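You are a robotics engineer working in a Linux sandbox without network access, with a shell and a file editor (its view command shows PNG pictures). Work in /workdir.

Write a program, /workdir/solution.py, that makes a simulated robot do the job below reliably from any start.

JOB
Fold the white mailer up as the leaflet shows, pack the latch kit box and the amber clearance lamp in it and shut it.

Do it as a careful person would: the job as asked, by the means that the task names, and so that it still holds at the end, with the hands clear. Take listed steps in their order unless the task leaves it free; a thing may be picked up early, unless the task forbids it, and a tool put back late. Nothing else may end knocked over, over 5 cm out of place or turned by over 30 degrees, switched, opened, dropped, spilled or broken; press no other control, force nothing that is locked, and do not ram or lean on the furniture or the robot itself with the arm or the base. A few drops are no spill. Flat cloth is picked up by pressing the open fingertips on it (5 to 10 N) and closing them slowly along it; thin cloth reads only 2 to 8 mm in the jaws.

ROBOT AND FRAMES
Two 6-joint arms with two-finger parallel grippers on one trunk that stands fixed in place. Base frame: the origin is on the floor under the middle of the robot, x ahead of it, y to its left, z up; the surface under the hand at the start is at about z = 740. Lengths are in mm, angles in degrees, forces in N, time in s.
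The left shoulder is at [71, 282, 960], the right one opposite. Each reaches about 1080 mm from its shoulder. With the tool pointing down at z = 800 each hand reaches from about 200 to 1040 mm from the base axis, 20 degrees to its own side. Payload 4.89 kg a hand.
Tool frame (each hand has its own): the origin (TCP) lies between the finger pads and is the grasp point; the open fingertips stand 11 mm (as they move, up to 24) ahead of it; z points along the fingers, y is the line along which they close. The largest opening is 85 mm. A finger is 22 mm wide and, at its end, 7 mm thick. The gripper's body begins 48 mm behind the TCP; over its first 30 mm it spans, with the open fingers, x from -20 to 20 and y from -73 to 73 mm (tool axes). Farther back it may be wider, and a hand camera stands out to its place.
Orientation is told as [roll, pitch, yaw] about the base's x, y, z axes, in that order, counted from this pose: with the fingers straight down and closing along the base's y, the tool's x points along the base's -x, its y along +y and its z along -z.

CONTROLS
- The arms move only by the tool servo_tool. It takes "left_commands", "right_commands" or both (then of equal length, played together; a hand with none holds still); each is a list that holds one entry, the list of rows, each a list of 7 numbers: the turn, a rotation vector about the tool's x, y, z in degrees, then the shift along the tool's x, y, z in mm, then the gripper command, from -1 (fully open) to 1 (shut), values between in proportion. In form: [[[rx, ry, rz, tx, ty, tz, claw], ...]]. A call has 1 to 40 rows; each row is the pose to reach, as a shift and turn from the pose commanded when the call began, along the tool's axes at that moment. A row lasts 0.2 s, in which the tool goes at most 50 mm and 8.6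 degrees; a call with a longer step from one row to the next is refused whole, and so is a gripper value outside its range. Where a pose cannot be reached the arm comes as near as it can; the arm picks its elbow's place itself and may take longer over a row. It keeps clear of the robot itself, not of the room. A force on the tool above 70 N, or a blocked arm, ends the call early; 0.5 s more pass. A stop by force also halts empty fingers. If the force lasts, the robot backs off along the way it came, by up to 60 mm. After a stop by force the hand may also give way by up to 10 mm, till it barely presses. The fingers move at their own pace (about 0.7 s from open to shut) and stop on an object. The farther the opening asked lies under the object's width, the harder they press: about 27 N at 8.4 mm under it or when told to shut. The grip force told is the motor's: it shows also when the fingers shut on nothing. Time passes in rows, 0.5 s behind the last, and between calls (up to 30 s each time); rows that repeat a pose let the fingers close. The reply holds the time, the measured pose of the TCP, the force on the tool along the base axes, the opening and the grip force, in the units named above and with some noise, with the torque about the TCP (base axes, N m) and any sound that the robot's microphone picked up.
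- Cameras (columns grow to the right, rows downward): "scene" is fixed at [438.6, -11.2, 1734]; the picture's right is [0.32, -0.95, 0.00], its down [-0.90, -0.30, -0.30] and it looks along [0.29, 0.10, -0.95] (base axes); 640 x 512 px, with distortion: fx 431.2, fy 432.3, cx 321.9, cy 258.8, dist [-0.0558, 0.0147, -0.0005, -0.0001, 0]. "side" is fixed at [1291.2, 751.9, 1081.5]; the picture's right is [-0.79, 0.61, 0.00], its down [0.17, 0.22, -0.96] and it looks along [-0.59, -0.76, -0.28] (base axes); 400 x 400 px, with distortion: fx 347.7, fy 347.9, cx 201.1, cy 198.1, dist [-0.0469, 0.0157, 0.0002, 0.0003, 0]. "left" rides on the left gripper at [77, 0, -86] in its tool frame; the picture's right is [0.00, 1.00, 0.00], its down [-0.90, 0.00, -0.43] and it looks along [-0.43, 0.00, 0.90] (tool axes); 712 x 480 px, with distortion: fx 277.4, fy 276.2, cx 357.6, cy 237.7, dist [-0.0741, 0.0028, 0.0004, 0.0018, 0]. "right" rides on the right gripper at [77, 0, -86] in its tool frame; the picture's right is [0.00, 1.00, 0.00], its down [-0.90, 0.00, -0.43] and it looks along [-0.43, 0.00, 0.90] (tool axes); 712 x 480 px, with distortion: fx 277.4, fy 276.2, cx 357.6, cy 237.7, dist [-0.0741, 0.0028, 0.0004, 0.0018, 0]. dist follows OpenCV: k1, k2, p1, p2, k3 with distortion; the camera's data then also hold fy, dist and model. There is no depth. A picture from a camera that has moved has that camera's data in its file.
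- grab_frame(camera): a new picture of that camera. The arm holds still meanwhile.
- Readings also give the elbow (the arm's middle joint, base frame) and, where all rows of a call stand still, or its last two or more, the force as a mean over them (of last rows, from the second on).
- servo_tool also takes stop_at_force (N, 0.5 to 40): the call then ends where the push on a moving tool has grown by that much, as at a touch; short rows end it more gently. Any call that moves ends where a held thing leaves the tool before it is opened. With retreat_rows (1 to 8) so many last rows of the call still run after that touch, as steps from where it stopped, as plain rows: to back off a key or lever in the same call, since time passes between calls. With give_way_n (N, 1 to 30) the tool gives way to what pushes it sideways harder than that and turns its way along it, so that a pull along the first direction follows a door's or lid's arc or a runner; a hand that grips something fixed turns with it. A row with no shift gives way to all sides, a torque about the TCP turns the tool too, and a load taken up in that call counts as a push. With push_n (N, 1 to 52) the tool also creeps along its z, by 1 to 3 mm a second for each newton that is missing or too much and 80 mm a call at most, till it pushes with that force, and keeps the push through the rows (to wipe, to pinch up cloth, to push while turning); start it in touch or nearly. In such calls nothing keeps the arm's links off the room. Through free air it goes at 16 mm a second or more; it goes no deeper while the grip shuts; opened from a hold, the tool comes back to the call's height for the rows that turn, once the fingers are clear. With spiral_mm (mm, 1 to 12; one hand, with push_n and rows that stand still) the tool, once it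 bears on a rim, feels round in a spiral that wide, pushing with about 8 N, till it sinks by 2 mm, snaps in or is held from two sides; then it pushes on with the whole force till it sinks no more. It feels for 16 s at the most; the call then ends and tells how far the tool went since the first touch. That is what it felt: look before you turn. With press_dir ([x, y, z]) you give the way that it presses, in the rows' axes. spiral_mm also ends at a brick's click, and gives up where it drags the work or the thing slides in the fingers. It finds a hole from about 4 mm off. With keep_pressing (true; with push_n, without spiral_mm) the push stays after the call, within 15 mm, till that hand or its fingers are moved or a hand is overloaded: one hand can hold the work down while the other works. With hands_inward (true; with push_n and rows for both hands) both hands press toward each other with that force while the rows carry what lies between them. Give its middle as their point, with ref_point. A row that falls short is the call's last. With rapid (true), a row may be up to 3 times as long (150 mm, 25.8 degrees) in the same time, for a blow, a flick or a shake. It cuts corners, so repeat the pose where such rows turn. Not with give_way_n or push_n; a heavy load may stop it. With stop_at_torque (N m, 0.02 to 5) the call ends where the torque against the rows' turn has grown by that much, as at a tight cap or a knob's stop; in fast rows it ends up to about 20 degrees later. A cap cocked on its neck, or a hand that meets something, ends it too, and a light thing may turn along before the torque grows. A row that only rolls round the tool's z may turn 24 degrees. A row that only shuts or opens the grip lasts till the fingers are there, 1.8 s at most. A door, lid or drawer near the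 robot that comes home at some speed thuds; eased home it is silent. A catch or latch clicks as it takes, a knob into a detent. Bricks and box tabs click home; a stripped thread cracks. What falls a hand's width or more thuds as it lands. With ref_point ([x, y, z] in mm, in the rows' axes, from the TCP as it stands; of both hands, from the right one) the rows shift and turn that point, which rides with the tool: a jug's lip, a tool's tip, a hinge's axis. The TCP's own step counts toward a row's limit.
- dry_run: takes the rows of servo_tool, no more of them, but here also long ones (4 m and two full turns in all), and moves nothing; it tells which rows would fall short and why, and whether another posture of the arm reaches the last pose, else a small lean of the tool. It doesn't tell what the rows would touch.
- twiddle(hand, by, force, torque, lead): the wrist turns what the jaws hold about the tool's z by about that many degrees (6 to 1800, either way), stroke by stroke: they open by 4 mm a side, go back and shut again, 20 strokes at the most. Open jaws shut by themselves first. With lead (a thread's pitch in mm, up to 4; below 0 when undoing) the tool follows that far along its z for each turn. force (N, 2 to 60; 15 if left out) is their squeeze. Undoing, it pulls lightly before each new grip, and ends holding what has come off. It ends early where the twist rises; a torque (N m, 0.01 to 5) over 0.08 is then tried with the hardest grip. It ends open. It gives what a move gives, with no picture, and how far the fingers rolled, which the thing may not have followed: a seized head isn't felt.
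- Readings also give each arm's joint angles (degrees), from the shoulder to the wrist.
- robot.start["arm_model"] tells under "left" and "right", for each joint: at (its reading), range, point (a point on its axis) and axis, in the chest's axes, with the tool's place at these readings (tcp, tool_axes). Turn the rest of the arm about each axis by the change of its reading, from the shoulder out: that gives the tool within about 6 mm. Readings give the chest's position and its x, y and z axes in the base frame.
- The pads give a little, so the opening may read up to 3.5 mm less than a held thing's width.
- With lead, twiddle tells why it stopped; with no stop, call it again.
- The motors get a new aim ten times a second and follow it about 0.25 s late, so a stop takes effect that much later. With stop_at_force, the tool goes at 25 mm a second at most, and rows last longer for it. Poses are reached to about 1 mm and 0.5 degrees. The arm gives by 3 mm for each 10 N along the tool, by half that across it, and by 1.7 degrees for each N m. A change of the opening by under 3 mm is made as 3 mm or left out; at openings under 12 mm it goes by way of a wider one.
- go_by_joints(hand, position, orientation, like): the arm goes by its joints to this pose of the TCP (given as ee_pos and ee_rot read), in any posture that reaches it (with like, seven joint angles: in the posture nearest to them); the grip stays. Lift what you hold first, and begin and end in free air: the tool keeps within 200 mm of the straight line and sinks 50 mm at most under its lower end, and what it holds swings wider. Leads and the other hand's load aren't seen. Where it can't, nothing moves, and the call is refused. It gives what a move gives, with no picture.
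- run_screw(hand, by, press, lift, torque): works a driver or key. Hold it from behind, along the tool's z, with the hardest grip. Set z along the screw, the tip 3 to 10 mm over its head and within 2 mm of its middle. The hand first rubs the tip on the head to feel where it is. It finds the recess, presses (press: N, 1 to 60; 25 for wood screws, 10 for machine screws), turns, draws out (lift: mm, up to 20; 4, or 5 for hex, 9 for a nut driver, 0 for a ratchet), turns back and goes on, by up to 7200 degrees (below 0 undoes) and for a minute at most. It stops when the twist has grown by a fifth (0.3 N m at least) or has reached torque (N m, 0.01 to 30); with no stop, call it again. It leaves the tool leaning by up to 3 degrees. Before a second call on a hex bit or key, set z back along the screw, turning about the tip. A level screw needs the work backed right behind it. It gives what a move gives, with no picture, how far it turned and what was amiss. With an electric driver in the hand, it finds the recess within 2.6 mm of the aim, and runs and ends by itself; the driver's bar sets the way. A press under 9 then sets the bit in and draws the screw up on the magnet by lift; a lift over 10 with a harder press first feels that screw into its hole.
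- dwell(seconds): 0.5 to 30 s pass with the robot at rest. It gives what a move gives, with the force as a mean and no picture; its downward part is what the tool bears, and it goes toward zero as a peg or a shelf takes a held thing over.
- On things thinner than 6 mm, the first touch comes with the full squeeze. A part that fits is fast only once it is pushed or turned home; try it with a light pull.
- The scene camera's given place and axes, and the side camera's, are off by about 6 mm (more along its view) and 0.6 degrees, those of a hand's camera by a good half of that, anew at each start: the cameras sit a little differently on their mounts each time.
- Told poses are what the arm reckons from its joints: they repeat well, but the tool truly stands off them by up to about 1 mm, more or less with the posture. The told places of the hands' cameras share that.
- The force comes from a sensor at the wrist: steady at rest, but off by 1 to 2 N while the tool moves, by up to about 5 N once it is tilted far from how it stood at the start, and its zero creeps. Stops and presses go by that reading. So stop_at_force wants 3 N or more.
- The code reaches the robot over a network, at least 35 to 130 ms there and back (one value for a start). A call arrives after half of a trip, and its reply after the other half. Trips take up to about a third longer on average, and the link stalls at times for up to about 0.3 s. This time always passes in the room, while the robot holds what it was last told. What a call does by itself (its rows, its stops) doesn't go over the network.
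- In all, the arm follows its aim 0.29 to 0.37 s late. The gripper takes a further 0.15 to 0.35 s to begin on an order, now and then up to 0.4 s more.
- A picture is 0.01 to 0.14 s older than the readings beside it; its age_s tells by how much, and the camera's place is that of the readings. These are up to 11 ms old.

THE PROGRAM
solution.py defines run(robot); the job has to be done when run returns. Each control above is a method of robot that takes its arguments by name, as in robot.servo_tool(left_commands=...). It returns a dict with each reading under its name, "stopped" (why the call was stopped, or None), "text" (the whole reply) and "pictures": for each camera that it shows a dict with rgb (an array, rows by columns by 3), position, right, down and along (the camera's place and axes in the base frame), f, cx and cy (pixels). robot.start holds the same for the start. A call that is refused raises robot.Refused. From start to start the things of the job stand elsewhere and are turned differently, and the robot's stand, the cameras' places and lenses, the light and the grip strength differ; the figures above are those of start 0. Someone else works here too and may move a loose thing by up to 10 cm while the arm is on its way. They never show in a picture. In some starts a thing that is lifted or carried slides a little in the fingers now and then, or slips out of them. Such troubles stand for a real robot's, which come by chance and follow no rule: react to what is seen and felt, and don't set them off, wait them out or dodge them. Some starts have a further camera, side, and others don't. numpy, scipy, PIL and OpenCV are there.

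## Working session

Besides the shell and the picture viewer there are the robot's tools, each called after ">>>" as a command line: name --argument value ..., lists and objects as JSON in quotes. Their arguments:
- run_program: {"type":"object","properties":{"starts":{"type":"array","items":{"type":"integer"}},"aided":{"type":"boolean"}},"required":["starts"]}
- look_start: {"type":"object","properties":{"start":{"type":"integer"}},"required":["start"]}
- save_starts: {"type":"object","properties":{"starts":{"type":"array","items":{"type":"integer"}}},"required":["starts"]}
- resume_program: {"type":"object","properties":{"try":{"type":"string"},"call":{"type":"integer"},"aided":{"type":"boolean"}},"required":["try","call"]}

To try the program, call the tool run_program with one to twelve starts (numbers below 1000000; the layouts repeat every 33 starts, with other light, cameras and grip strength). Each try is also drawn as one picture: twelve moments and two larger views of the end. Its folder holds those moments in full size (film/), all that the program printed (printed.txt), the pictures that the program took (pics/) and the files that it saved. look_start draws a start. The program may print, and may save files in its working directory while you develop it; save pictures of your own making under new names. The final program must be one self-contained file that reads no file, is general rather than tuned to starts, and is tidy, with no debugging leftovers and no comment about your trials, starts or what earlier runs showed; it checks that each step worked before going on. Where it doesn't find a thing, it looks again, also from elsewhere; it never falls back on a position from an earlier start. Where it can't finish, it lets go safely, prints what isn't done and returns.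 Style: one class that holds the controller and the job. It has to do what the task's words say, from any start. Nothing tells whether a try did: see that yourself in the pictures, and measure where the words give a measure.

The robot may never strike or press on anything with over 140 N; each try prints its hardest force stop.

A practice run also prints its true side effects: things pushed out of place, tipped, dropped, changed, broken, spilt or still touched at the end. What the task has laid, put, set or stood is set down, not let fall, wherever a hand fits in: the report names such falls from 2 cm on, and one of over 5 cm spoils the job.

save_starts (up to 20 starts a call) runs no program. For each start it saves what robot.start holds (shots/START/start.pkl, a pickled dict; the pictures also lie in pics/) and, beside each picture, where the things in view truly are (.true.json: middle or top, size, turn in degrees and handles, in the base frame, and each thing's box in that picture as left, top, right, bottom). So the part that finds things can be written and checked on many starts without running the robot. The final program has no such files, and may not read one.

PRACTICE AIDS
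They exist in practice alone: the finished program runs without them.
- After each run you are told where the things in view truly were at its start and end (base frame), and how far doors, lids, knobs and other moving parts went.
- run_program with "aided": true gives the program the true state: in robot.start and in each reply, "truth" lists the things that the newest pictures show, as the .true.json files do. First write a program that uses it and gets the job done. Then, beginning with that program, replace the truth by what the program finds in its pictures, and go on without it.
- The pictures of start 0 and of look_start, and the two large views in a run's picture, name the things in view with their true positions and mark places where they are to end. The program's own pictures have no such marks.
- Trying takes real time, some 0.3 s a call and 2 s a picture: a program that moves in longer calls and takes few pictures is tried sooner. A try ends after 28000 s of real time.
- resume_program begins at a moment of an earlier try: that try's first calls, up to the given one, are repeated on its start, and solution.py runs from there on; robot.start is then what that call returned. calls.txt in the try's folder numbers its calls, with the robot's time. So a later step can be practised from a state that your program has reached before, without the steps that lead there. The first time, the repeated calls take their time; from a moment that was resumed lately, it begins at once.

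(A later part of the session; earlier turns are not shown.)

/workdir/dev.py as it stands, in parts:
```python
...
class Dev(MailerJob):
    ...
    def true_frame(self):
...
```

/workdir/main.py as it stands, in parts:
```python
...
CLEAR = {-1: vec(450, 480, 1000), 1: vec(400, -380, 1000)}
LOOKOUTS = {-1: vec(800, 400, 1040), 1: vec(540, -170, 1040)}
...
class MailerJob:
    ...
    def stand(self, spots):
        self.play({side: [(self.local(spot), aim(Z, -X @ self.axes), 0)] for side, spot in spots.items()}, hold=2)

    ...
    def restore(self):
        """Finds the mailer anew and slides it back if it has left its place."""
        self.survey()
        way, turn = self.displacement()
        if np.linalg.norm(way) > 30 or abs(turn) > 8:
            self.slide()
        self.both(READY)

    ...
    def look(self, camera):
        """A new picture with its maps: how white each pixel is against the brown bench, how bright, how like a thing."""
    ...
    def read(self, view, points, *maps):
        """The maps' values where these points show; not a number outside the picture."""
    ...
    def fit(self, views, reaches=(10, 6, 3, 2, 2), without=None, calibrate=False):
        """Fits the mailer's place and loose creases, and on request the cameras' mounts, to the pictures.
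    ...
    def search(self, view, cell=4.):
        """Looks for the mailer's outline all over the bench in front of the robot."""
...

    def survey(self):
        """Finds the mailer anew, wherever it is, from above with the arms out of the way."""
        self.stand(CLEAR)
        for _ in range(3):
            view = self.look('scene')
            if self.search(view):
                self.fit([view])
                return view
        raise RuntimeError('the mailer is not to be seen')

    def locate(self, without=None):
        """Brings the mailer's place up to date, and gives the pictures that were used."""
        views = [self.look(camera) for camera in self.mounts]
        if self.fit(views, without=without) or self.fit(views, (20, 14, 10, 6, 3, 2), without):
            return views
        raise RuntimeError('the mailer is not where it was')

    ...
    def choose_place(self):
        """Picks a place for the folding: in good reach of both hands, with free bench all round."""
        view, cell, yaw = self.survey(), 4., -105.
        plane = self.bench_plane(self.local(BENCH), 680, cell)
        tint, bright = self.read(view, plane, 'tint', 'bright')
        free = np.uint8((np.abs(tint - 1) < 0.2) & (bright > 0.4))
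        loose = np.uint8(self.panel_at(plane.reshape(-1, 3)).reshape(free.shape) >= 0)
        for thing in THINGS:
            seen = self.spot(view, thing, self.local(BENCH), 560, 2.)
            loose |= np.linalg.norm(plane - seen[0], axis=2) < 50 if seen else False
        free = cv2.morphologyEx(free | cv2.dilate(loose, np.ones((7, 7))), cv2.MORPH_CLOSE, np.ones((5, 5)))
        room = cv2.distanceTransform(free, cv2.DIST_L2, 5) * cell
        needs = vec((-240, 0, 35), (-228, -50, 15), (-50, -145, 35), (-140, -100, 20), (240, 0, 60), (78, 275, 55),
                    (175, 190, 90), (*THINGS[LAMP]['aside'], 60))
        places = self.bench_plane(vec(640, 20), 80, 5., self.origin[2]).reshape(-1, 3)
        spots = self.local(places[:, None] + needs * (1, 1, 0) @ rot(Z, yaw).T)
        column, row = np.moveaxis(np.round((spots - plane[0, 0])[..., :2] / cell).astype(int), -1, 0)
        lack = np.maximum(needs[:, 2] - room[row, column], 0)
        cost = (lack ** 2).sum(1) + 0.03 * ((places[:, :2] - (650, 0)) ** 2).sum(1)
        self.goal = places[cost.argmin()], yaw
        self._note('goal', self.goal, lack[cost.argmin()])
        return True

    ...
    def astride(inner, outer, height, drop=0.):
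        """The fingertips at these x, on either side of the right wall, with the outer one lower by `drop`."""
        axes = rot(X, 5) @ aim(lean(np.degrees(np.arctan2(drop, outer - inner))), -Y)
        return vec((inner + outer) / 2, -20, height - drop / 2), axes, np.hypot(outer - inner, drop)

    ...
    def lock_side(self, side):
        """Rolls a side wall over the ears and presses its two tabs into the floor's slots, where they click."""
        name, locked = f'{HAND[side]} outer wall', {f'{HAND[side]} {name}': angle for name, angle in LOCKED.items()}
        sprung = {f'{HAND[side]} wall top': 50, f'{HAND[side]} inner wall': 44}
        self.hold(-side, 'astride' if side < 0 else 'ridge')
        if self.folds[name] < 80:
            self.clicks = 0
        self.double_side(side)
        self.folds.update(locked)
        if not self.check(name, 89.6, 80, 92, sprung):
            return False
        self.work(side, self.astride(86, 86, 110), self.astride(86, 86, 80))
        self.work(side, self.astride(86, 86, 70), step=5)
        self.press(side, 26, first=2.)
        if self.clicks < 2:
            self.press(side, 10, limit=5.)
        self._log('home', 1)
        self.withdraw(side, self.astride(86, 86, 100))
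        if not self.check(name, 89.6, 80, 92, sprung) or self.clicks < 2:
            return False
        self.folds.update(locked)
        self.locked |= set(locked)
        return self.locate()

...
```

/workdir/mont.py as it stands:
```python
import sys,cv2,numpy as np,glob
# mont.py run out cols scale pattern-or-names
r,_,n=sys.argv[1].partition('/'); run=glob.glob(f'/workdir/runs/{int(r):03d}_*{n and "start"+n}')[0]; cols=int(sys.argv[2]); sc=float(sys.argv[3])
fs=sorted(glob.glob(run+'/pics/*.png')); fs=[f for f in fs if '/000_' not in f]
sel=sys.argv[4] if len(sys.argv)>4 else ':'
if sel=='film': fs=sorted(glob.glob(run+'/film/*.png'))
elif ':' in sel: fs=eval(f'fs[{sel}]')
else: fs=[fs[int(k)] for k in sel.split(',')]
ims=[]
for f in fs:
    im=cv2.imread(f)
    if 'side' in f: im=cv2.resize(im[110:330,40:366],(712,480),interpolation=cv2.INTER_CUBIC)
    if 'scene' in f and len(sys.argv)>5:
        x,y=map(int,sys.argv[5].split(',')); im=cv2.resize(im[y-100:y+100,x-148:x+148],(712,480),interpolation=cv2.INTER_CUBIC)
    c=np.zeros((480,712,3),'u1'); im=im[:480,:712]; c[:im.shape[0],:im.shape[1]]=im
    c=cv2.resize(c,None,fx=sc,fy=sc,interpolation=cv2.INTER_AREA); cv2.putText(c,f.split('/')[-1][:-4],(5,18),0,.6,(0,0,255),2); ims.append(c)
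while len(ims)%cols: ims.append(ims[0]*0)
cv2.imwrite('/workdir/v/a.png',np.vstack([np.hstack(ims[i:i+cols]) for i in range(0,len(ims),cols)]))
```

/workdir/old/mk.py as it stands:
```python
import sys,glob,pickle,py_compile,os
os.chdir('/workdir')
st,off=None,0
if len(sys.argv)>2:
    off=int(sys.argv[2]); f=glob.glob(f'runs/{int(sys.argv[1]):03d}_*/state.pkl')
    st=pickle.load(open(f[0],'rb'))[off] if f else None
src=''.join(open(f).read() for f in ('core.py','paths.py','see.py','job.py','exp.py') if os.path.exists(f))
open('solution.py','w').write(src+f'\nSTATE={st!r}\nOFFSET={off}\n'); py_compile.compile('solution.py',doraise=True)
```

View /workdir/runs/066_start19/film.png

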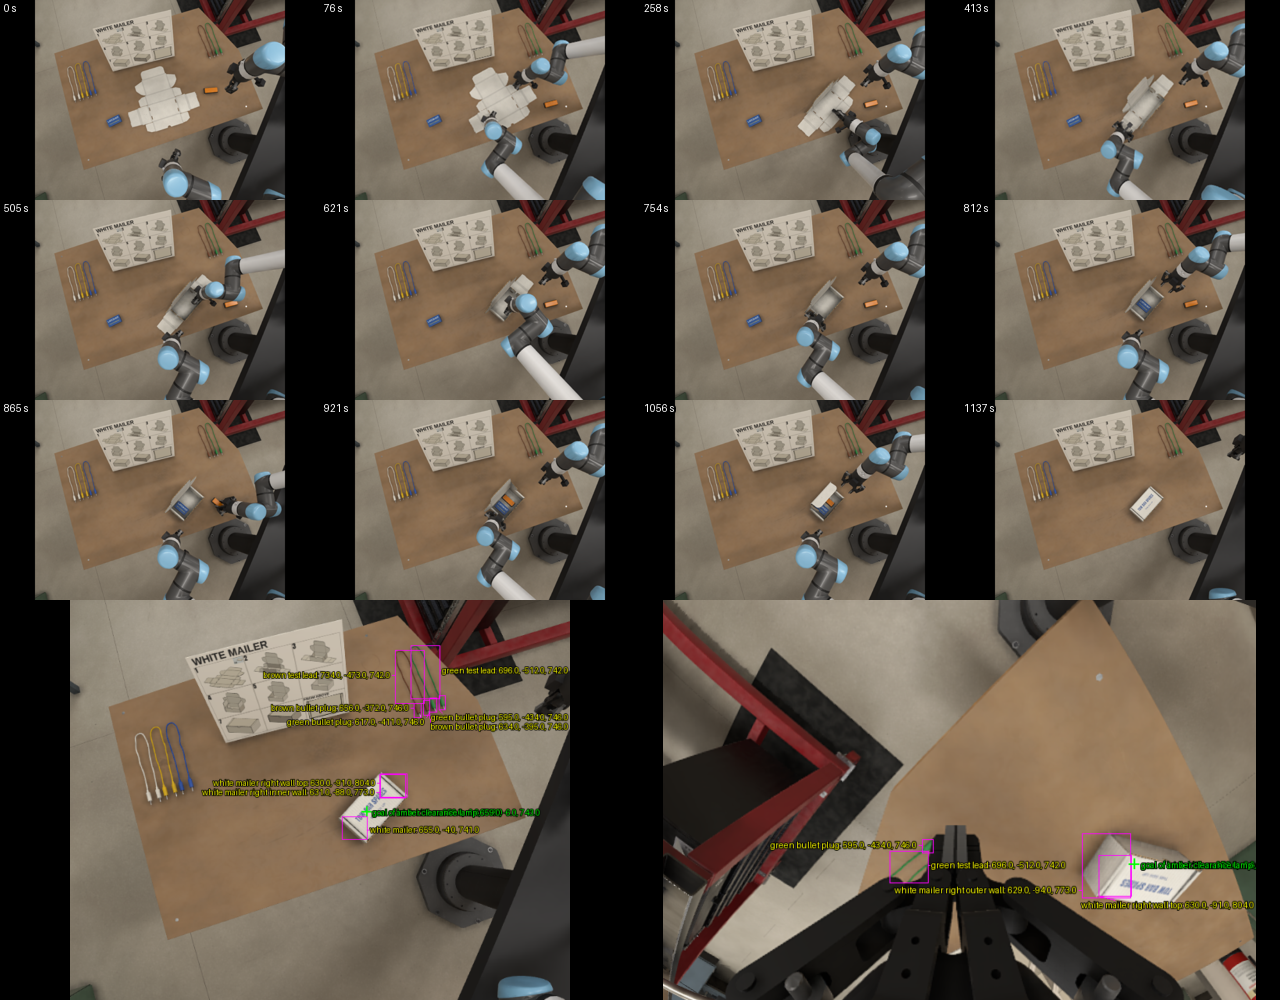

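```bash
cd /workdir; for d in runs/066_*; do echo "$d $(grep 'scan lid' $d/dev.txt | cut -c1-120)"; done; sed -n '/== lock the left/,/== bend the right/p' runs/066_start19/dev.txt | cut -c1-200;  sed -n '/== lock the left/,/== bend the right/p' runs/066_start9/dev.txt | cut -c1-200; ls runs/066_start19 runs/066_start19/film
```

```text
runs/066_start12    scan lid: 89.5 lead 132 true None 
runs/066_start13    scan lid: 92.0 lead 165 true None 
runs/066_start18    scan lid: 92.0 lead 98 true None 
runs/066_start19    scan lid: 92.0 lead 173 true None 
runs/066_start21    scan lid: 92.0 lead 74 true None 
runs/066_start24    scan lid: 92.0 lead 50 true None 
runs/066_start25    scan lid: 92.0 lead 113 true None 
runs/066_start9    scan lid: 92.0 lead 151 true None Lwing=96/93
== lock the left wall #293 t=565
   before l [-207.4  -27.9   94.9] F[-2.1 -1.6 -0.2] g48.4 r [ 88.4 -18.7   2.1] F[ 5.7  0.4 27.4] g74.9 
   caught l [-127.9  -20.1   54.6] F[-3.1 -1.8  1.4] g48.8 r [ 88.4 -18.7   2.1] F[ 5.5  0.6 27.1] g74.9 
   up l [-73.7 -19.7  60.6] F[-0.8 -0.   1.9] g48.8 r [ 88.5 -18.7   2.1] F[ 5.3  0.7 27.2] g74.9 
   down l [-81.5 -20.7  11. ] F[ 0.4 -1.5  1.9] g29.2 r [ 88.4 -18.7   2.1] F[ 5.5  0.7 27.3] g74.9 
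   shut l [-91.7 -20.3  13.3] F[-3.   0.   2.7] g9.4 r [ 88.2 -18.7   2. ] F[ 5.2  1.  27.1] g74.9 
   scan left outer wall: 87.0 lead 17 true None LWtop=77/93
   fit [651.2  -9.7] -105.3 moved [ 0.6 -0.1  0.1] n 441/1 sd 0.30 ERR [ 2.  -0.4] -0.3
   ** heard: click, click
   home l [-82. -20.  61.] F[ 8.4 -3.1 22.7] g0.0 r [ 87.6 -18.9   2.1] F[ 4.1  1.5 26.1] g74.9 
   fit [651.8  -7.2] -105.3 moved [-2.6 -0.1  0.1] n 408/0 sd 0.42 ERR [1.4 0.1] -0.3
   scan left outer wall: 87.0 lead 25 true None Lwing=1/4
   fit [651.5  -7.7] -105.2 moved [ 0.6 -0.1  0.1] n 449/1 sd 0.31 ERR [ 2. -0.] -0.3
   fit [651.7  -7.4] -105.2 moved [-0.4  0.1 -0.1] n 430/1 sd 0.29 ERR [ 1.7 -0.2] -0.2
== bend the right wall #321 t=611
== lock the left wall #275 t=518
   before l [-204.5  -28.8   97.2] F[ 0.1 -2.4  1.5] g48.8 r [ 88.1 -18.7   1.8] F[ 6.2 -1.6 26.2] g74.0 
   caught l [-125.9  -21.1   55. ] F[-0.7 -1.6  1.6] g48.8 r [ 88.1 -18.7   1.8] F[ 6.  -1.5 25.7] g74.0 
   up l [-73.6 -21.3  61.6] F[-1.  -0.1  2. ] g48.8 r [ 88.1 -18.7   1.8] F[ 5.9 -1.3 26. ] g74.4 
   down l [-80.3 -21.4  12.3] F[-1.6  0.1  2.6] g30.4 r [ 88.  -18.7   1.8] F[ 6.1 -1.2 26. ] g74.0 
   shut l [-91.2 -21.4  13.9] F[-3.7 -1.4  4.1] g9.2 r [ 87.9 -18.6   1.8] F[ 5.5 -1.1 25.9] g74.4 
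   scan left outer wall: 87.0 lead 34 true None LIwall=101/87 LWtop=78/93
   ** heard: click, click
   home l [-85.4 -20.4  64.6] F[-1.8 -4.9 24.5] g0.0 r [ 88.3 -18.9   2. ] F[ 5.8  0.6 25. ] g74.0 
   scan left outer wall: 87.0 lead 31 true None 
== bend the right wall #303 t=560
runs/066_start19:
calls.txt
dev.txt
film
film.png
log.pkl
pics
printed.txt
solution.py
state.pkl

runs/066_start19/film:
00_0s.png
01_76s.png
02_258s.png
03_413s.png
04_505s.png
05_621s.png
06_754s.png
07_812s.png
08_865s.png
09_921s.png
10_1056s.png
11_1137s.png
```

```bash
cd /workdir; for d in runs/066_* runs/061_* runs/048_*; do grep -B3 -E '^   home' $d/dev.txt | grep -E 'home|scan' | sed -E 's/ +/ /g' | awk -v d=${d:5} '/scan/{s=$0} /home/{print d, $0, s}' | cut -c1-170; done | head -60
```

```text
066_start12  home l [-85.3 -19.9 65.1] F[ 0.9 -2.8 25.1] g0.0 r [ 89.6 -18.3 0.4] F[ 0. 1. 25.6] g76.3   scan left outer wall: 87.0 lead 49 true None LIwall=102/87 LWtop=
066_start12  home l [-95.9 -14.4 61.8] F[-3.1 0.4 22.8] g52.4 r [ 84.7 -20.6 64.1] F[ 0.4 -3.9 23.5] g0.0   scan right outer wall: 87.0 lead 52 true None RWtop=79/93
066_start13  home l [-85. -20. 63.7] F[ 1.7 -3.7 23. ] g0.0 r [ 89.6 -17.9 1.3] F[ 1. 2. 24.6] g73.2   scan left outer wall: 92.0 lead 25 true None LIwall=102/87 LWtop=77
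066_start13  home l [-96.3 -13.7 62. ] F[-2.9 1.1 18.4] g51.6 r [ 85.3 -20.2 65.6] F[-0.4 -1.8 23.5] g0.0   scan right outer wall: 87.0 lead 56 true None RWtop=78/93
066_start18  home l [-84.9 -20.4 63.8] F[ 2.4 -5.4 25.2] g0.0 r [ 90.2 -18. 1.8] F[ 2.3 0.4 24.2] g74.5   scan left outer wall: 87.0 lead 44 true None LWtop=77/93
066_start18  home l [-97.8 -13.2 61.5] F[-3.6 1.6 21.3] g52.0 r [ 84.4 -20.6 64.3] F[ 1.1 -2.4 23.2] g0.0   scan right outer wall: 87.0 lead 51 true None RWtop=78/93
066_start19  home l [-82. -20. 61.] F[ 8.4 -3.1 22.7] g0.0 r [ 87.6 -18.9 2.1] F[ 4.1 1.5 26.1] g74.9   scan left outer wall: 87.0 lead 17 true None LWtop=77/93
066_start19  home l [-96. -14.7 63.6] F[-4.5 -0.8 20.8] g51.9 r [ 85. -20.4 66.4] F[ 1.2 -3.5 24.9] g0.0   scan right outer wall: 87.0 lead 62 true None RWtop=77/93
066_start21  home l [-84.6 -20.6 63.2] F[ 2.8 -5.1 24.2] g0.0 r [ 89.2 -18.3 1.4] F[ 1.6 1. 24.2] g75.6   scan left outer wall: 87.0 lead 23 true None LIwall=102/87 LWtop
066_start21  home l [-94.4 -14.2 60.7] F[-4.9 2. 16.2] g53.9 r [ 84.7 -20.2 64.4] F[ 1.5 -3.8 24.3] g0.0   scan right outer wall: 87.0 lead 54 true None RWtop=79/93
066_start24  home l [-84. -20.4 63.7] F[ 4.8 -4. 26.2] g0.0 r [ 89.7 -18.6 0.9] F[ 1.2 0.2 25.1] g75.9   scan left outer wall: 92.0 lead 23 true None LWtop=77/93
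066_start24  home l [-95.3 -14.8 62.6] F[-1.4 -1.4 19.6] g52.0 r [ 85.7 -20.1 65.2] F[ 1.9 -3.1 23.5] g0.0   scan right outer wall: 87.0 lead 14 true None RWtop=79/93
066_start25  home l [-84.9 -20.5 64.2] F[ 2.4 -4.8 23.9] g0.0 r [ 89.6 -18.9 1.5] F[ 2.7 0.7 25.9] g73.4   scan left outer wall: 92.0 lead 23 true None LWtop=78/93 RBear=
066_start25  home l [-95.9 -14. 63.3] F[-3. 0.1 22.4] g51.5 r [ 85.6 -19.7 65.3] F[ 0.5 -4.6 23.4] g0.0   scan right outer wall: 87.0 lead 56 true None RWtop=77/93
066_start9  home l [-85.4 -20.4 64.6] F[-1.8 -4.9 24.5] g0.0 r [ 88.3 -18.9 2. ] F[ 5.8 0.6 25. ] g74.0   scan left outer wall: 87.0 lead 34 true None LIwall=101/87 LWtop
066_start9  home l [-97.1 -14. 61.7] F[-2.4 -1.4 22.1] g52.0 r [ 84.8 -20.7 65.6] F[ 0.3 -3.5 23.7] g0.0   scan right outer wall: 87.0 lead 47 true None RWtop=77/93
061_start10  home l [-85.8 -20.1 65.6] F[ 1.1 -4.6 23. ] g0.0 r [ 89.4 -17.8 1.7] F[ 2.2 -0. 25.5] g73.6  
061_start10  home l [-95.2 -13.1 62.5] F[-3.8 -0.5 19.9] g49.6 r [ 85.1 -19.4 66.4] F[ 2.5 -4.9 37.5] g0.0  
061_start10  home l [-94.8 -12.5 62.3] F[-2.9 0.4 19.7] g49.6 r [ 82.2 -19.8 62.5] F[-5.2 -4.4 37.2] g0.0  
061_start10  home l [-99.5 -12. 59.1] F[-15.6 1. 13.5] g50.0 r [ 91.3 -20.4 42.9] F[15.3 -0.1 -0.6] g13.6  
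061_start10  home l [-108.8 -16.8 54.4] F[-3.3 1.1 1.4] g50.0 r [ 83.9 -19. 70.8] F[ 2. -5.5 41.6] g2.8  
061_start10  home l [-109.8 -16.3 55. ] F[-6.5 0.6 0.7] g50.0 r [ 86. -17.3 65.3] F[10.7 -4.7 61.2] g3.2  
061_start10  home l [-108.4 -16.5 54.3] F[-3.7 0.7 0. ] g50.4 r [ 83.5 -18.8 71.7] F[ 2. -7.8 44.2] g2.8  
061_start10  home l [-105.2 -13.7 54.4] F[-1.2 0.7 0.5] g50.0 r [ 85. -20.2 65.5] F[ 0.2 -3.5 22. ] g0.0  
061_start11  home l [-85.4 -19.8 65.5] F[-0.2 -3.5 24.8] g0.0 r [ 89.2 -18.5 -0.2] F[ 2.1 1.4 25.2] g77.1  
061_start11  home l [-93.5 -12.5 62.8] F[ 1.4 -0.8 23. ] g53.1 r [ 84.1 -19.7 64.9] F[ 0.8 -3.2 34.7] g0.0  
061_start11  home l [-94.9 -13. 62.6] F[-0.7 0. 21. ] g53.1 r [ 85.9 -20.1 63.8] F[ 6.6 -4.9 39.6] g10.4  
061_start11  home l [-94.7 -12.8 62.1] F[-1.6 0.1 19.9] g53.1 r [ 85.7 -20.4 63.9] F[ 9.2 -6.4 40. ] g9.6  
061_start11  home l [-95.4 -12.3 63. ] F[-3.3 0.3 18.9] g52.8 r [ 86.2 -21.2 63.4] F[ 7.4 -8.9 40. ] g12.5  
061_start11  home l [-95.1 -12.2 62.6] F[-1.9 -0.5 21. ] g53.1 r [ 85.2 -19.9 64.2] F[ 6.4 -5.9 41.6] g10.9  
061_start11  home l [-95.4 -12.3 62.1] F[-0.7 -0.4 22. ] g53.6 r [ 85.5 -19.7 64. ] F[ 6.7 -6.5 41.7] g12.0  
061_start11  home l [-97.2 -13.6 62. ] F[-3.9 -0.6 18.9] g53.1 r [ 85.7 -19.8 61.7] F[ 9.9 -6.3 41.3] g20.0  
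061_start11  home l [-96.7 -13.2 62. ] F[-4.5 0.5 18.8] g52.8 r [ 85.6 -20.2 63.6] F[ 7. -7.6 40. ] g12.8  
061_start11  home l [-96.2 -13.6 62.1] F[-1.9 -0.5 19.5] g52.8 r [ 85.8 -20.2 63.9] F[ 7.4 -7.7 37.9] g12.5  
061_start12  home l [-85.4 -20.4 65.1] F[-0.3 -3.5 23.8] g0.0 r [ 89.6 -18.6 1.4] F[ 1.2 0.3 25.4] g75.3  
061_start12  home l [-96.3 -12.7 62.1] F[-5.9 -0.9 23. ] g52.4 r [ 84.6 -19.9 66. ] F[ 1.4 -3.1 36.9] g0.0  
061_start12  home l [-95.4 -12.7 61.8] F[-2.1 1.2 22.4] g52.7 r [ 85.1 -19.6 59.2] F[ 2.2 -3.6 34.3] g0.0  
061_start12  home l [-95.2 -12.5 61.7] F[-1.6 0.1 22.8] g52.4 r [ 85.3 -18.3 52.9] F[ 0.6 1.7 25.8] g0.0  
061_start12  home l [-96.9 -13.6 62.3] F[-1.3 2.2 24.2] g53.3 r [ 85.4 -20.2 60.8] F[ 2.3 -2.7 36.3] g0.0  
061_start12  home l [-96.9 -13.7 62. ] F[-1.7 1.9 24. ] g53.6 r [ 85.7 -20.1 60.5] F[ 2.1 -2.4 34.8] g0.0  
061_start12  home l [-96.9 -14. 61.8] F[-1. 1.8 23.8] g53.6 r [ 85.4 -20. 54.7] F[ 0.2 -2.1 30. ] g0.0  
061_start12  home l [-95.5 -14.6 61.6] F[-4.1 3.4 24.1] g54.9 r [ 82.5 -19.2 54.1] F[-0.5 -0.4 29.9] g0.0  
061_start12  home l [-94.8 -15.4 61.3] F[-3.1 2.8 22.9] g54.2 r [ 84.1 -19.2 53.5] F[ 0.3 0.5 28.1] g0.0  
061_start12  home l [-94.4 -15.4 60.9] F[-2.7 2.1 22.9] g54.9 r [ 82.7 -19.3 53.9] F[ 0.3 0.2 26.6] g0.0  
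061_start13  home l [-84.2 -19.4 66.5] F[ 1.3 -4.5 36.4] g0.0 r [ 90.2 -17.8 1.9] F[ 2.1 1.9 26.9] g72.4  
061_start13  home l [-84.7 -19.2 66.7] F[ 2.3 -3. 34.3] g0.0 r [ 90.1 -17.8 1.9] F[ 1.8 2.4 26.7] g72.4  
061_start13  home l [-84.3 -19.9 66.6] F[ 1.5 -6.6 34.8] g0.0 r [ 90. -18. 1.9] F[ 1.8 2.1 26.2] g72.4  
061_start13  home l [-86.5 -20.1 64. ] F[-6.8 -5.4 38.2] g7.2 r [ 89.3 -18.4 1.4] F[ 3.7 -0.7 32.2] g74.0  
061_start13  home l [-85.9 -21.2 44.8] F[0.1 1.3 0.7] g35.2 r [ 87.9 -17.3 2.4] F[ 2.5 -3.4 34.8] g73.2  
061_start13  home l [-86.5 -15.3 52.3] F[-0.7 10.4 20.2] g0.0 r [ 87.6 -17. 2.2] F[ 0.8 -2.4 34.9] g73.6  
061_start13  home l [-85.8 -21.7 44. ] F[-0. 1.1 1. ] g35.2 r [ 88.8 -18. 1.9] F[ 1.1 -0.5 32.9] g73.6  
061_start13  home l [-86.6 -17.9 53.4] F[ 0.9 5.2 24.7] g0.0 r [ 88.8 -18.1 1.9] F[ 0.7 0.3 31.9] g73.6  
061_start13  home l [-87. -18.7 53.6] F[-1.9 4. 19.1] g0.0 r [ 88.7 -18.1 1.9] F[ 0.1 -0.1 32.5] g73.6  
061_start13  home l [-85.9 -15.6 59.6] F[-2.4 5. 36.1] g0.0 r [ 89.1 -18.2 2. ] F[ 0.9 -0. 34.7] g73.6  
061_start13  home l [-85.3 -15.7 59.4] F[-0.2 4.5 36. ] g0.0 r [ 89.1 -18.3 1.9] F[ 1.4 -0.8 34.8] g73.6  
061_start13  home l [-85.7 -15.7 59.4] F[-2.4 5.2 36.1] g0.0 r [ 88.9 -18.4 1.8] F[ 1.5 -0.7 34.5] g73.6  
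061_start14  home l [-84.9 -19.7 63.9] F[ 1.1 -2.6 21.7] g0.0 r [ 88.6 -17.5 2.5] F[ 1.2 -2.1 34. ] g72.8  
061_start14  home l [-95.8 -12.6 62.2] F[-4.5 2.9 20. ] g52.0 r [ 85.4 -19.9 67.9] F[ 5.2 -5.4 37.4] g0.0  
061_start14  home l [-95.5 -12.8 61.9] F[-3.7 2.4 19.6] g52.0 r [ 84.3 -20. 63.9] F[ 0. -4.3 25.1] g0.0  
061_start15  home l [-84.8 -20.3 66. ] F[ 1.2 -4. 25.8] g0.0 r [ 89.7 -18.3 1.9] F[ 3.4 1.7 24. ] g73.2  
```

```bash
cd /workdir; python3 - <<'E'
s=open('main.py').read()
old=s[s.index('    def survey(self):'):s.index('    def locate(self')]
new='''    def survey(self):
        """Finds the mailer anew, wherever it is: from above with the arms out of the way, else from close by."""
        for spots, camera in ((CLEAR, 'scene'), (CLEAR, 'scene'), (LOOKOUTS, 'left'), (LOOKOUTS, 'right')):
            self.stand(spots)
            view = self.look(camera)
            if self.search(view):
                self.fit([view])
                return view
        raise RuntimeError('the mailer is not to be seen')

'''
s=s.replace(old,new)
s=s.replace('self.astride(86, 86,','self.astride(87, 87,')
open('main.py','w').write(s)
E
cat > x8.py <<'E'

def _search(self, view, *a, **k):
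    if view['camera'] == 'scene': return False
    r = MailerJob.search(self, view, *a, **k)
    print('  search', view['camera'], r, self.origin, self.yaw, self.true_frame())
    return False if view['camera'] == 'left' else r
Dev.search = _search
E
python3 mk.py to="choose a" x=x8.py -v tries=1; grep -n "astride(87" main.py
```

```text
920:        self.work(side, self.astride(87, 87, 110), self.astride(87, 87, 80))
921:        self.work(side, self.astride(87, 87, 70), step=5)
926:        self.withdraw(side, self.astride(87, 87, 100))
```

>>> run_program --starts '[26,27,28]' --aided true

```text
start 26: the program ran to its end; ended at 9 s after 8 calls; force stops 0; side effects: none; picture: runs/067_start26/film.png
truly, at the start (base frame, mm): white mailer middle [722.0, 247.0, 741.0], turned -140.0 degrees; latch kit box middle [1024.0, 371.0, 749.0], turned -128.0 degrees; white mailer inside top [725.0, 244.0, 743.0], turned -140.0 degrees; amber clearance lamp middle [504.0, -62.0, 749.0], turned -133.0 degrees; white mailer front wall middle [668.0, 312.0, 741.0], turned to -0.0 degrees (shut 90.0, open 0.0); white mailer right front ear middle [581.0, 238.0, 741.0], turned to -0.0 degrees (shut 90.0, open 0.0); white mailer left front ear middle [756.0, 385.0, 741.0], turned to -0.0 degrees (shut 90.0, open 0.0); white mailer right outer wall middle [627.0, 167.0, 741.0], turned to -0.0 degrees (shut 90.0, open 0.0); brown bullet plug middle [656.0, -301.0, 746.0], turned 45.0 degrees; brown bullet plug middle [634.0, -324.0, 746.0], turned 45.0 degrees; white mailer right wall top middle [600.0, 144.0, 741.0], turned to 0.0 degrees (shut 90.0, open 0.0); green bullet plug middle [617.0, -340.0, 746.0], turned 45.0 degrees; white mailer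 right inner wall middle [574.0, 122.0, 741.0], turned to 0.0 degrees (shut 90.0, open 0.0); green bullet plug middle [595.0, -363.0, 746.0], turned 45.0 degrees; white mailer left outer wall middle [818.0, 327.0, 741.0], turned to -0.0 degrees (shut 90.0, open 0.0); white mailer right lid wing middle [751.0, 49.0, 741.0], turned to 0.0 degrees (shut 90.0, open 0.0)
truly, at the end (base frame, mm): white mailer middle [722.0, 247.0, 741.0], turned -140.0 degrees; latch kit box middle [1024.0, 371.0, 749.0], turned -128.0 degrees; white mailer inside top [725.0, 244.0, 743.0], turned -140.0 degrees; amber clearance lamp middle [504.0, -62.0, 749.0], turned -133.0 degrees; white mailer left front ear middle [756.0, 385.0, 741.0], turned to -0.0 degrees (shut 90.0, open 0.0); white mailer left wall top middle [845.0, 350.0, 741.0], turned to 0.0 degrees (shut 90.0, open 0.0); white mailer left outer wall middle [818.0, 327.0, 741.0], turned to -0.0 degrees (shut 90.0, open 0.0); white mailer left inner wall middle [871.0, 372.0, 741.0], turned to 0.0 degrees (shut 90.0, open 0.0); white mailer left back ear middle [864.0, 256.0, 741.0], turned to 0.0 degrees (shut 90.0, open 0.0); white mailer front wall middle [668.0, 312.0, 741.0], turned to -0.0 degrees (shut 90.0, open 0.0); brown bullet plug middle [656.0, -301.0, 746.0], turned 45.0 degrees; brown bullet plug middle [634.0, -324.0, 746.0], turned 45.0 degrees; green bullet plug middle [617.0, -340.0, 746.0], turned 45.0 degrees; green bullet plug middle [595.0, -363.0, 746.0], turned 45.0 degrees; white mailer back wall middle [777.0, 181.0, 741.0], turned to -0.0 degrees (shut 90.0, open 0.0); white mailer left lid wing middle [912.0, 185.0, 741.0], turned to 0.0 degrees (shut 90.0, open 0.0)
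truly, parts that move: white mailer front wall turns from 90 (shut) to 0 (open) degrees: -0 at the start, -0 to -0 on the way, -0 at the end; white mailer right front ear turns from 90 (shut) to 0 (open) degrees: -0 at the start, -0 to -0 on the way, -0 at the end; white mailer left front ear turns from 90 (shut) to 0 (open) degrees: -0 at the start, -0 to -0 on the way, -0 at the end; white mailer right outer wall turns from 90 (shut) to 0 (open) degrees: -0 at the start, -0 to -0 on the way, -0 at the end; white mailer right wall top turns from 90 (shut) to 0 (open) degrees: 0 at the start, 0 to 0 on the way, 0 at the end; white mailer right inner wall turns from 90 (shut) to 0 (open) degrees: 0 at the start, 0 to 0 on the way, 0 at the end; white mailer left outer wall turns from 90 (shut) to 0 (open) degrees: -0 at the start, -0 to -0 on the way, -0 at the end; white mailer right lid wing turns from 90 (shut) to 0 (open) degrees: 0 at the start, 0 to 0 on the way, 0 at the end
The mailer is folded, packed and shut.

start 27: the program ran to its end; ended at 9 s after 8 calls; force stops 0; side effects: none; picture: runs/067_start27/film.png
truly, at the start (base frame, mm): white mailer middle [737.0, 161.0, 741.0], turned -163.0 degrees; latch kit box middle [951.0, 308.0, 749.0], turned -173.0 degrees; white mailer inside top [738.0, 158.0, 743.0], turned -163.0 degrees; amber clearance lamp middle [523.0, -105.0, 749.0], turned -136.0 degrees; white mailer right front ear middle [604.0, 208.0, 741.0], turned to -0.0 degrees (shut 90.0, open 0.0); white mailer right lid wing middle [687.0, -32.0, 741.0], turned to 0.0 degrees (shut 90.0, open 0.0); white mailer right back ear middle [653.0, 48.0, 741.0], turned to 0.0 degrees (shut 90.0, open 0.0); white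 mailer front wall middle [712.0, 243.0, 741.0], turned to 0.0 degrees (shut 90.0, open 0.0); white mailer right inner wall middle [552.0, 104.0, 741.0], turned to 0.0 degrees (shut 90.0, open 0.0); white mailer right wall top middle [584.0, 114.0, 741.0], turned to 0.0 degrees (shut 90.0, open 0.0); white mailer right outer wall middle [618.0, 125.0, 741.0], turned to -0.0 degrees (shut 90.0, open 0.0); white mailer tuck flap middle [811.0, -77.0, 741.0], turned to -0.0 degrees (shut 90.0, open 0.0); brown bullet plug middle [656.0, -372.0, 746.0], turned 45.0 degrees; white mailer lid middle [787.0, -1.0, 741.0], turned to -0.0 degrees (shut 90.0, open 0.0); brown bullet plug middle [634.0, -395.0, 746.0], turned 45.0 degrees; green bullet plug middle [617.0, -411.0, 746.0], turned 45.0 degrees
truly, at the end (base frame, mm): white mailer middle [737.0, 161.0, 741.0], turned -163.0 degrees; latch kit box middle [951.0, 308.0, 749.0], turned -173.0 degrees; white mailer inside top [738.0, 158.0, 743.0], turned -163.0 degrees; amber clearance lamp middle [523.0, -105.0, 749.0], turned -136.0 degrees; white mailer left front ear middle [821.0, 275.0, 741.0], turned to -0.0 degrees (shut 90.0, open 0.0); white mailer front wall middle [712.0, 243.0, 741.0], turned to 0.0 degrees (shut 90.0, open 0.0); white mailer right lid wing middle [687.0, -32.0, 741.0], turned to 0.0 degrees (shut 90.0, open 0.0); white mailer left outer wall middle [857.0, 198.0, 741.0], turned to -0.0 degrees (shut 90.0, open 0.0); white mailer left wall top middle [890.0, 208.0, 741.0], turned to 0.0 degrees (shut 90.0, open 0.0); white mailer left inner wall middle [923.0, 218.0, 741.0], turned to 0.0 degrees (shut 90.0, open 0.0); brown bullet plug middle [656.0, -372.0, 746.0], turned 45.0 degrees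; brown bullet plug middle [634.0, -395.0, 746.0], turned 45.0 degrees; white mailer right back ear middle [653.0, 48.0, 741.0], turned to 0.0 degrees (shut 90.0, open 0.0); green bullet plug middle [617.0, -411.0, 746.0], turned 45.0 degrees; green bullet plug middle [595.0, -434.0, 746.0], turned 45.0 degrees; white mailer right front ear middle [604.0, 208.0, 741.0], turned to -0.0 degrees (shut 90.0, open 0.0)
truly, parts that move: white mailer right front ear turns from 90 (shut) to 0 (open) degrees: -0 at the start, -0 to -0 on the way, -0 at the end; white mailer right lid wing turns from 90 (shut) to 0 (open) degrees: 0 at the start, 0 to 0 on the way, 0 at the end; white mailer right back ear turns from 90 (shut) to 0 (open) degrees: 0 at the start, 0 to 0 on the way, 0 at the end; white mailer front wall turns from 90 (shut) to 0 (open) degrees: 0 at the start, 0 to 0 on the way, 0 at the end; white mailer right inner wall turns from 90 (shut) to 0 (open) degrees: 0 at the start, 0 to 0 on the way, 0 at the end; white mailer right wall top turns from 90 (shut) to 0 (open) degrees: 0 at the start, 0 to 0 on the way, 0 at the end; white mailer right outer wall turns from 90 (shut) to 0 (open) degrees: -0 at the start, -0 to -0 on the way, -0 at the end; white mailer tuck flap turns from 90 (shut) to 0 (open) degrees: -0 at the start, -0 to -0 on the way, -0 at the end
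The mailer is folded, packed and shut.

start 28: the program ran to its end; ended at 10 s after 8 calls; force stops 0; side effects: none; picture: runs/067_start28/film.png
truly, at the start (base frame, mm): white mailer middle [755.0, 202.0, 741.0], turned -123.0 degrees; latch kit box middle [1004.0, 306.0, 749.0], turned -152.0 degrees; white mailer inside top [758.0, 200.0, 743.0], turned -123.0 degrees; amber clearance lamp middle [530.0, -93.0, 749.0], turned -147.0 degrees; white mailer left front ear middle [746.0, 343.0, 741.0], turned to -0.0 degrees (shut 90.0, open 0.0); white mailer front wall middle [683.0, 248.0, 741.0], turned to 0.0 degrees (shut 90.0, open 0.0); white mailer right inner wall middle [649.0, 39.0, 741.0], turned to 0.0 degrees (shut 90.0, open 0.0); white mailer left outer wall middle [823.0, 307.0, 741.0], turned to -0.0 degrees (shut 90.0, open 0.0); white mailer left wall top middle [842.0, 336.0, 741.0], turned to 0.0 degrees (shut 90.0, open 0.0); white mailer left inner wall middle [861.0, 365.0, 741.0], turned to 0.0 degrees (shut 90.0, open 0.0); white mailer right wall top middle [668.0, 68.0, 741.0], turned to 0.0 degrees (shut 90.0, open 0.0); white mailer right outer wall middle [687.0, 97.0, 741.0], turned to -0.0 degrees (shut 90.0, open 0.0); white mailer right front ear middle [622.0, 152.0, 741.0], turned to -0.0 degrees (shut 90.0, open 0.0); white mailer right back ear middle [763.0, 61.0, 741.0], turned to 0.0 degrees (shut 90.0, open 0.0); white mailer left back ear middle [887.0, 251.0, 741.0], turned to 0.0 degrees (shut 90.0, open 0.0); brown bullet plug middle [656.0, -372.0, 746.0], turned 45.0 degrees
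truly, at the end (base frame, mm): white mailer middle [755.0, 202.0, 741.0], turned -123.0 degrees; latch kit box middle [1004.0, 306.0, 749.0], turned -152.0 degrees; white mailer inside top [758.0, 200.0, 743.0], turned -123.0 degrees; amber clearance lamp middle [530.0, -93.0, 749.0], turned -147.0 degrees; white mailer left inner wall middle [861.0, 365.0, 741.0], turned to 0.0 degrees (shut 90.0, open 0.0); white mailer left wall top middle [842.0, 336.0, 741.0], turned to 0.0 degrees (shut 90.0, open 0.0); white mailer left front ear middle [746.0, 343.0, 741.0], turned to -0.0 degrees (shut 90.0, open 0.0); white mailer left outer wall middle [823.0, 307.0, 741.0], turned to -0.0 degrees (shut 90.0, open 0.0); white mailer left back ear middle [887.0, 251.0, 741.0], turned to 0.0 degrees (shut 90.0, open 0.0); white mailer front wall middle [683.0, 248.0, 741.0], turned to 0.0 degrees (shut 90.0, open 0.0); brown bullet plug middle [656.0, -372.0, 746.0], turned 45.0 degrees; white mailer right inner wall middle [649.0, 39.0, 741.0], turned to 0.0 degrees (shut 90.0, open 0.0); brown bullet plug middle [634.0, -395.0, 746.0], turned 45.0 degrees; white mailer back wall middle [827.0, 155.0, 741.0], turned to -0.0 degrees (shut 90.0, open 0.0); green bullet plug middle [617.0, -411.0, 746.0], turned 45.0 degrees; white mailer left lid wing middle [954.0, 198.0, 741.0], turned to 0.0 degrees (shut 90.0, open 0.0)
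truly, parts that move: white mailer left front ear turns from 90 (shut) to 0 (open) degrees: -0 at the start, -0 to -0 on the way, -0 at the end; white mailer front wall turns from 90 (shut) to 0 (open) degrees: 0 at the start, 0 to 0 on the way, 0 at the end; white mailer right inner wall turns from 90 (shut) to 0 (open) degrees: 0 at the start, 0 to 0 on the way, 0 at the end; white mailer left outer wall turns from 90 (shut) to 0 (open) degrees: -0 at the start, -0 to -0 on the way, -0 at the end; white mailer left wall top turns from 90 (shut) to 0 (open) degrees: 0 at the start, 0 to 0 on the way, 0 at the end; white mailer left inner wall turns from 90 (shut) to 0 (open) degrees: 0 at the start, 0 to 0 on the way, 0 at the end; white mailer right wall top turns from 90 (shut) to 0 (open) degrees: 0 at the start, 0 to 0 on the way, 0 at the end; white mailer right outer wall turns from 90 (shut) to 0 (open) degrees: -0 at the start, -0 to -0 on the way, -0 at the end
The mailer is folded, packed and shut.
```

```bash
cd /workdir; for d in runs/067_*; do cat $d/dev.txt | cut -c1-200; done; python3 mont.py 67/26 3 0.6 >/dev/null
```

```text
== choose a place #0 t=0
   search (1.3601853847503662, np.float64(-51.0), array([-236.,   30.,    0.]))
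  search left True [730. 236. 740.] -141.0 [ 722.4  247.  -140. ]
   search (1.3165525197982788, np.float64(0.0), array([ -5.5, -13.1,   0. ]))
  search right True [726.  249.7 740. ] -141.0 [ 722.4  247.  -140. ]
   fit [722.6 250.7] -140.0 moved [ 2. -3.  1.] n 344/0 sd 0.37 ERR [-2.6 -2.7] -0.0
   blob latch kit box [75.8 45.6]
   blob amber clearance lamp [58. 26.]
   blob amber clearance lamp [81.6 32.5]
   goal (array([630., -60., 740.]), -105.0) [ 0.   0.   0.   0.   0.  55.  31.7  7.3]
The mailer is folded, packed and shut.
== END #8 t=9
== choose a place #0 t=0
   search (1.5503438711166382, np.float64(-72.0), array([-156.,   42.,    0.]))
  search left True [742. 156. 740.] -162.0 [ 737.1  161.2 -162.9]
   search (1.2662497758865356, np.float64(0.0), array([10.7, -2.1,  0. ]))
  search right True [731.2 154.7 740. ] -162.0 [ 737.1  161.2 -162.9]
   fit [735.8 154.5] -163.0 moved [-4.4  1.6 -1. ] n 193/0 sd 0.61 ERR [3.2 6.1] -0.0
   blob latch kit box [78.7 42.4]
   blob latch kit box [79.7 43.9]
   blob amber clearance lamp [80.7 32.4]
   goal (array([635., -60., 740.]), -105.0) [ 0.   0.   0.   0.   0.  55.  33.3  4.8]
The mailer is folded, packed and shut.
== END #8 t=9
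== choose a place #0 t=0
   search (1.7013185024261475, np.float64(-33.0), array([-200.,   54.,    0.]))
  search left True [754. 200. 740.] -123.0 [ 755.   201.8 -123. ]
   search (1.2733075618743896, np.float64(0.0), array([ 7.2, -0.1,  0. ]))
  search right True [750.  194.1 740. ] -123.0 [ 755.   201.8 -123. ]
   fit [752.  194.9] -123.2 moved [-1.8  1.3 -0.2] n 272/0 sd 0.42 ERR [7.4 1.3] -0.2
   blob latch kit box [76.  45.9]
   blob amber clearance lamp [84.1 33. ]
   goal (array([620., -60., 740.]), -105.0) [ 0.   0.   0.   0.   0.  55.  42.1 16.8]
The mailer is folded, packed and shut.
== END #8 t=9
```

View /workdir/v/a.png

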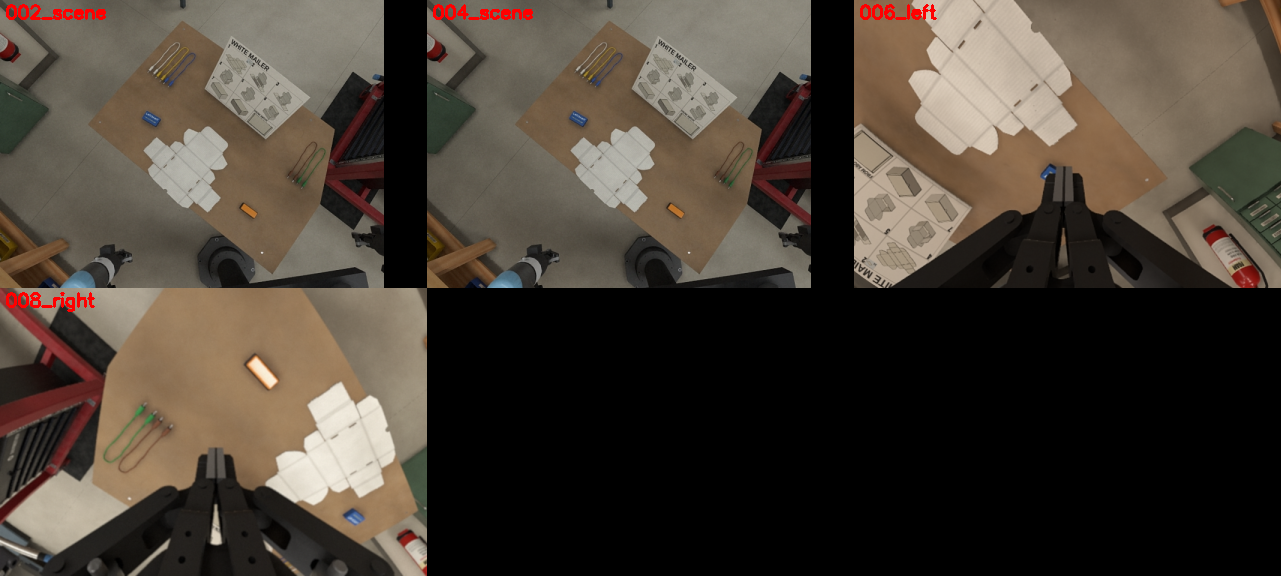

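```bash
cd /workdir; python3 - <<'E'
s=open('main.py').read()
s=s.replace("""        view, cell, yaw = self.survey(), 4., -105.
""","""        self.survey()
        self.stand(CLEAR)
        view, cell, yaw = self.look('scene'), 4., -105.
""")
open('main.py','w').write(s)
E
python3 mk.py final; awk 'length>120{print FILENAME": "FNR": "length": "$0}' solution.py; python3 -m pyflakes solution.py 2>&1 | head; wc solution.py; grep -n "print\|open(" solution.py
```

```text
solution.py: 100: 121:         'front wall': ('floor', -54 * Y, -X, whole([(4, -107.8), (8, -110.7), (10.5, -117.5), (90, -117.5), (90, -54)])),
solution.py: 128: 122: # In the base frame: the middle of the bench, and where the hands are out of the scene camera's way or overlook the bench.
solution.py: 328: 126:             self.move(side, *[(vec(*way),) for way in ((x, y, z), (x, y, max(z, 110)), (out, y, max(z, 110)), (out, y, 250))])
solution.py: 381: 121:         """A new picture with its maps: how white each pixel is against the brown bench, how bright, how like a thing."""
solution.py: 469: 121:         loose = self.swings @ [angle != 0 for angle in self.folds.values()] & [name not in self.locked for name in NAMES]
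solution.py: 656: 123:         """Slides the mailer to the chosen place under a fingertip of each hand. On the flat blank they feel its height."""
solution.py: 783: 122:             forward, outward = np.interp(angle, (20, 45, 110), (-8, 0, 32)), np.interp(angle, (20, 60, 125), (50, 54, 20))
solution.py: 860: 121:         """Takes a curled side wall between the fingers, stands it up, turns its inner wall down and pinches both low."""
solution.py: 983: 123:         self.move(side, (vec(*gate, 90),), (vec(gate[0], 0, 90),), (vec(slot, 0, 90),), (place + vec(0, -2, 72),), step=25)
solution.py: 1087: 123:         self.work(-1, (vec(60, -150, 110), axes, 0), (vec(0, -140, 55),), (vec(0, -72, 55),), (vec(0, -64, 100),), step=20)
solution.py: 1094: 122:         """The fingers straddle the flap's crease: one bends the flap in past the front wall, the other lowers the lid."""
solution.py: 1130: 122:                       for verb, step in (('bend', self.break_side), ('raise', self.raise_side), ('lock', self.lock_side))]
python3.13: No module named pyflakes
 1165  7935 62551 solution.py
577:        Its coloured part is an upright prism, so its footprint is what shows in colour at both of its heights,
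578:        once print and glints are bridged. A thing on the bench has bench round it.
1081:    def reopen(self):
1097:        if self.folds['lid'] > 15 and not self.reopen() or self.folds['tuck flap'] < 60 and not self.press_flap():
1141:            print('Trouble:', trouble)
1157:                print('Not done:', ', '.join(what for what, *_ in steps[number:]))
1160:            print('The mailer is folded, packed and shut.')
```

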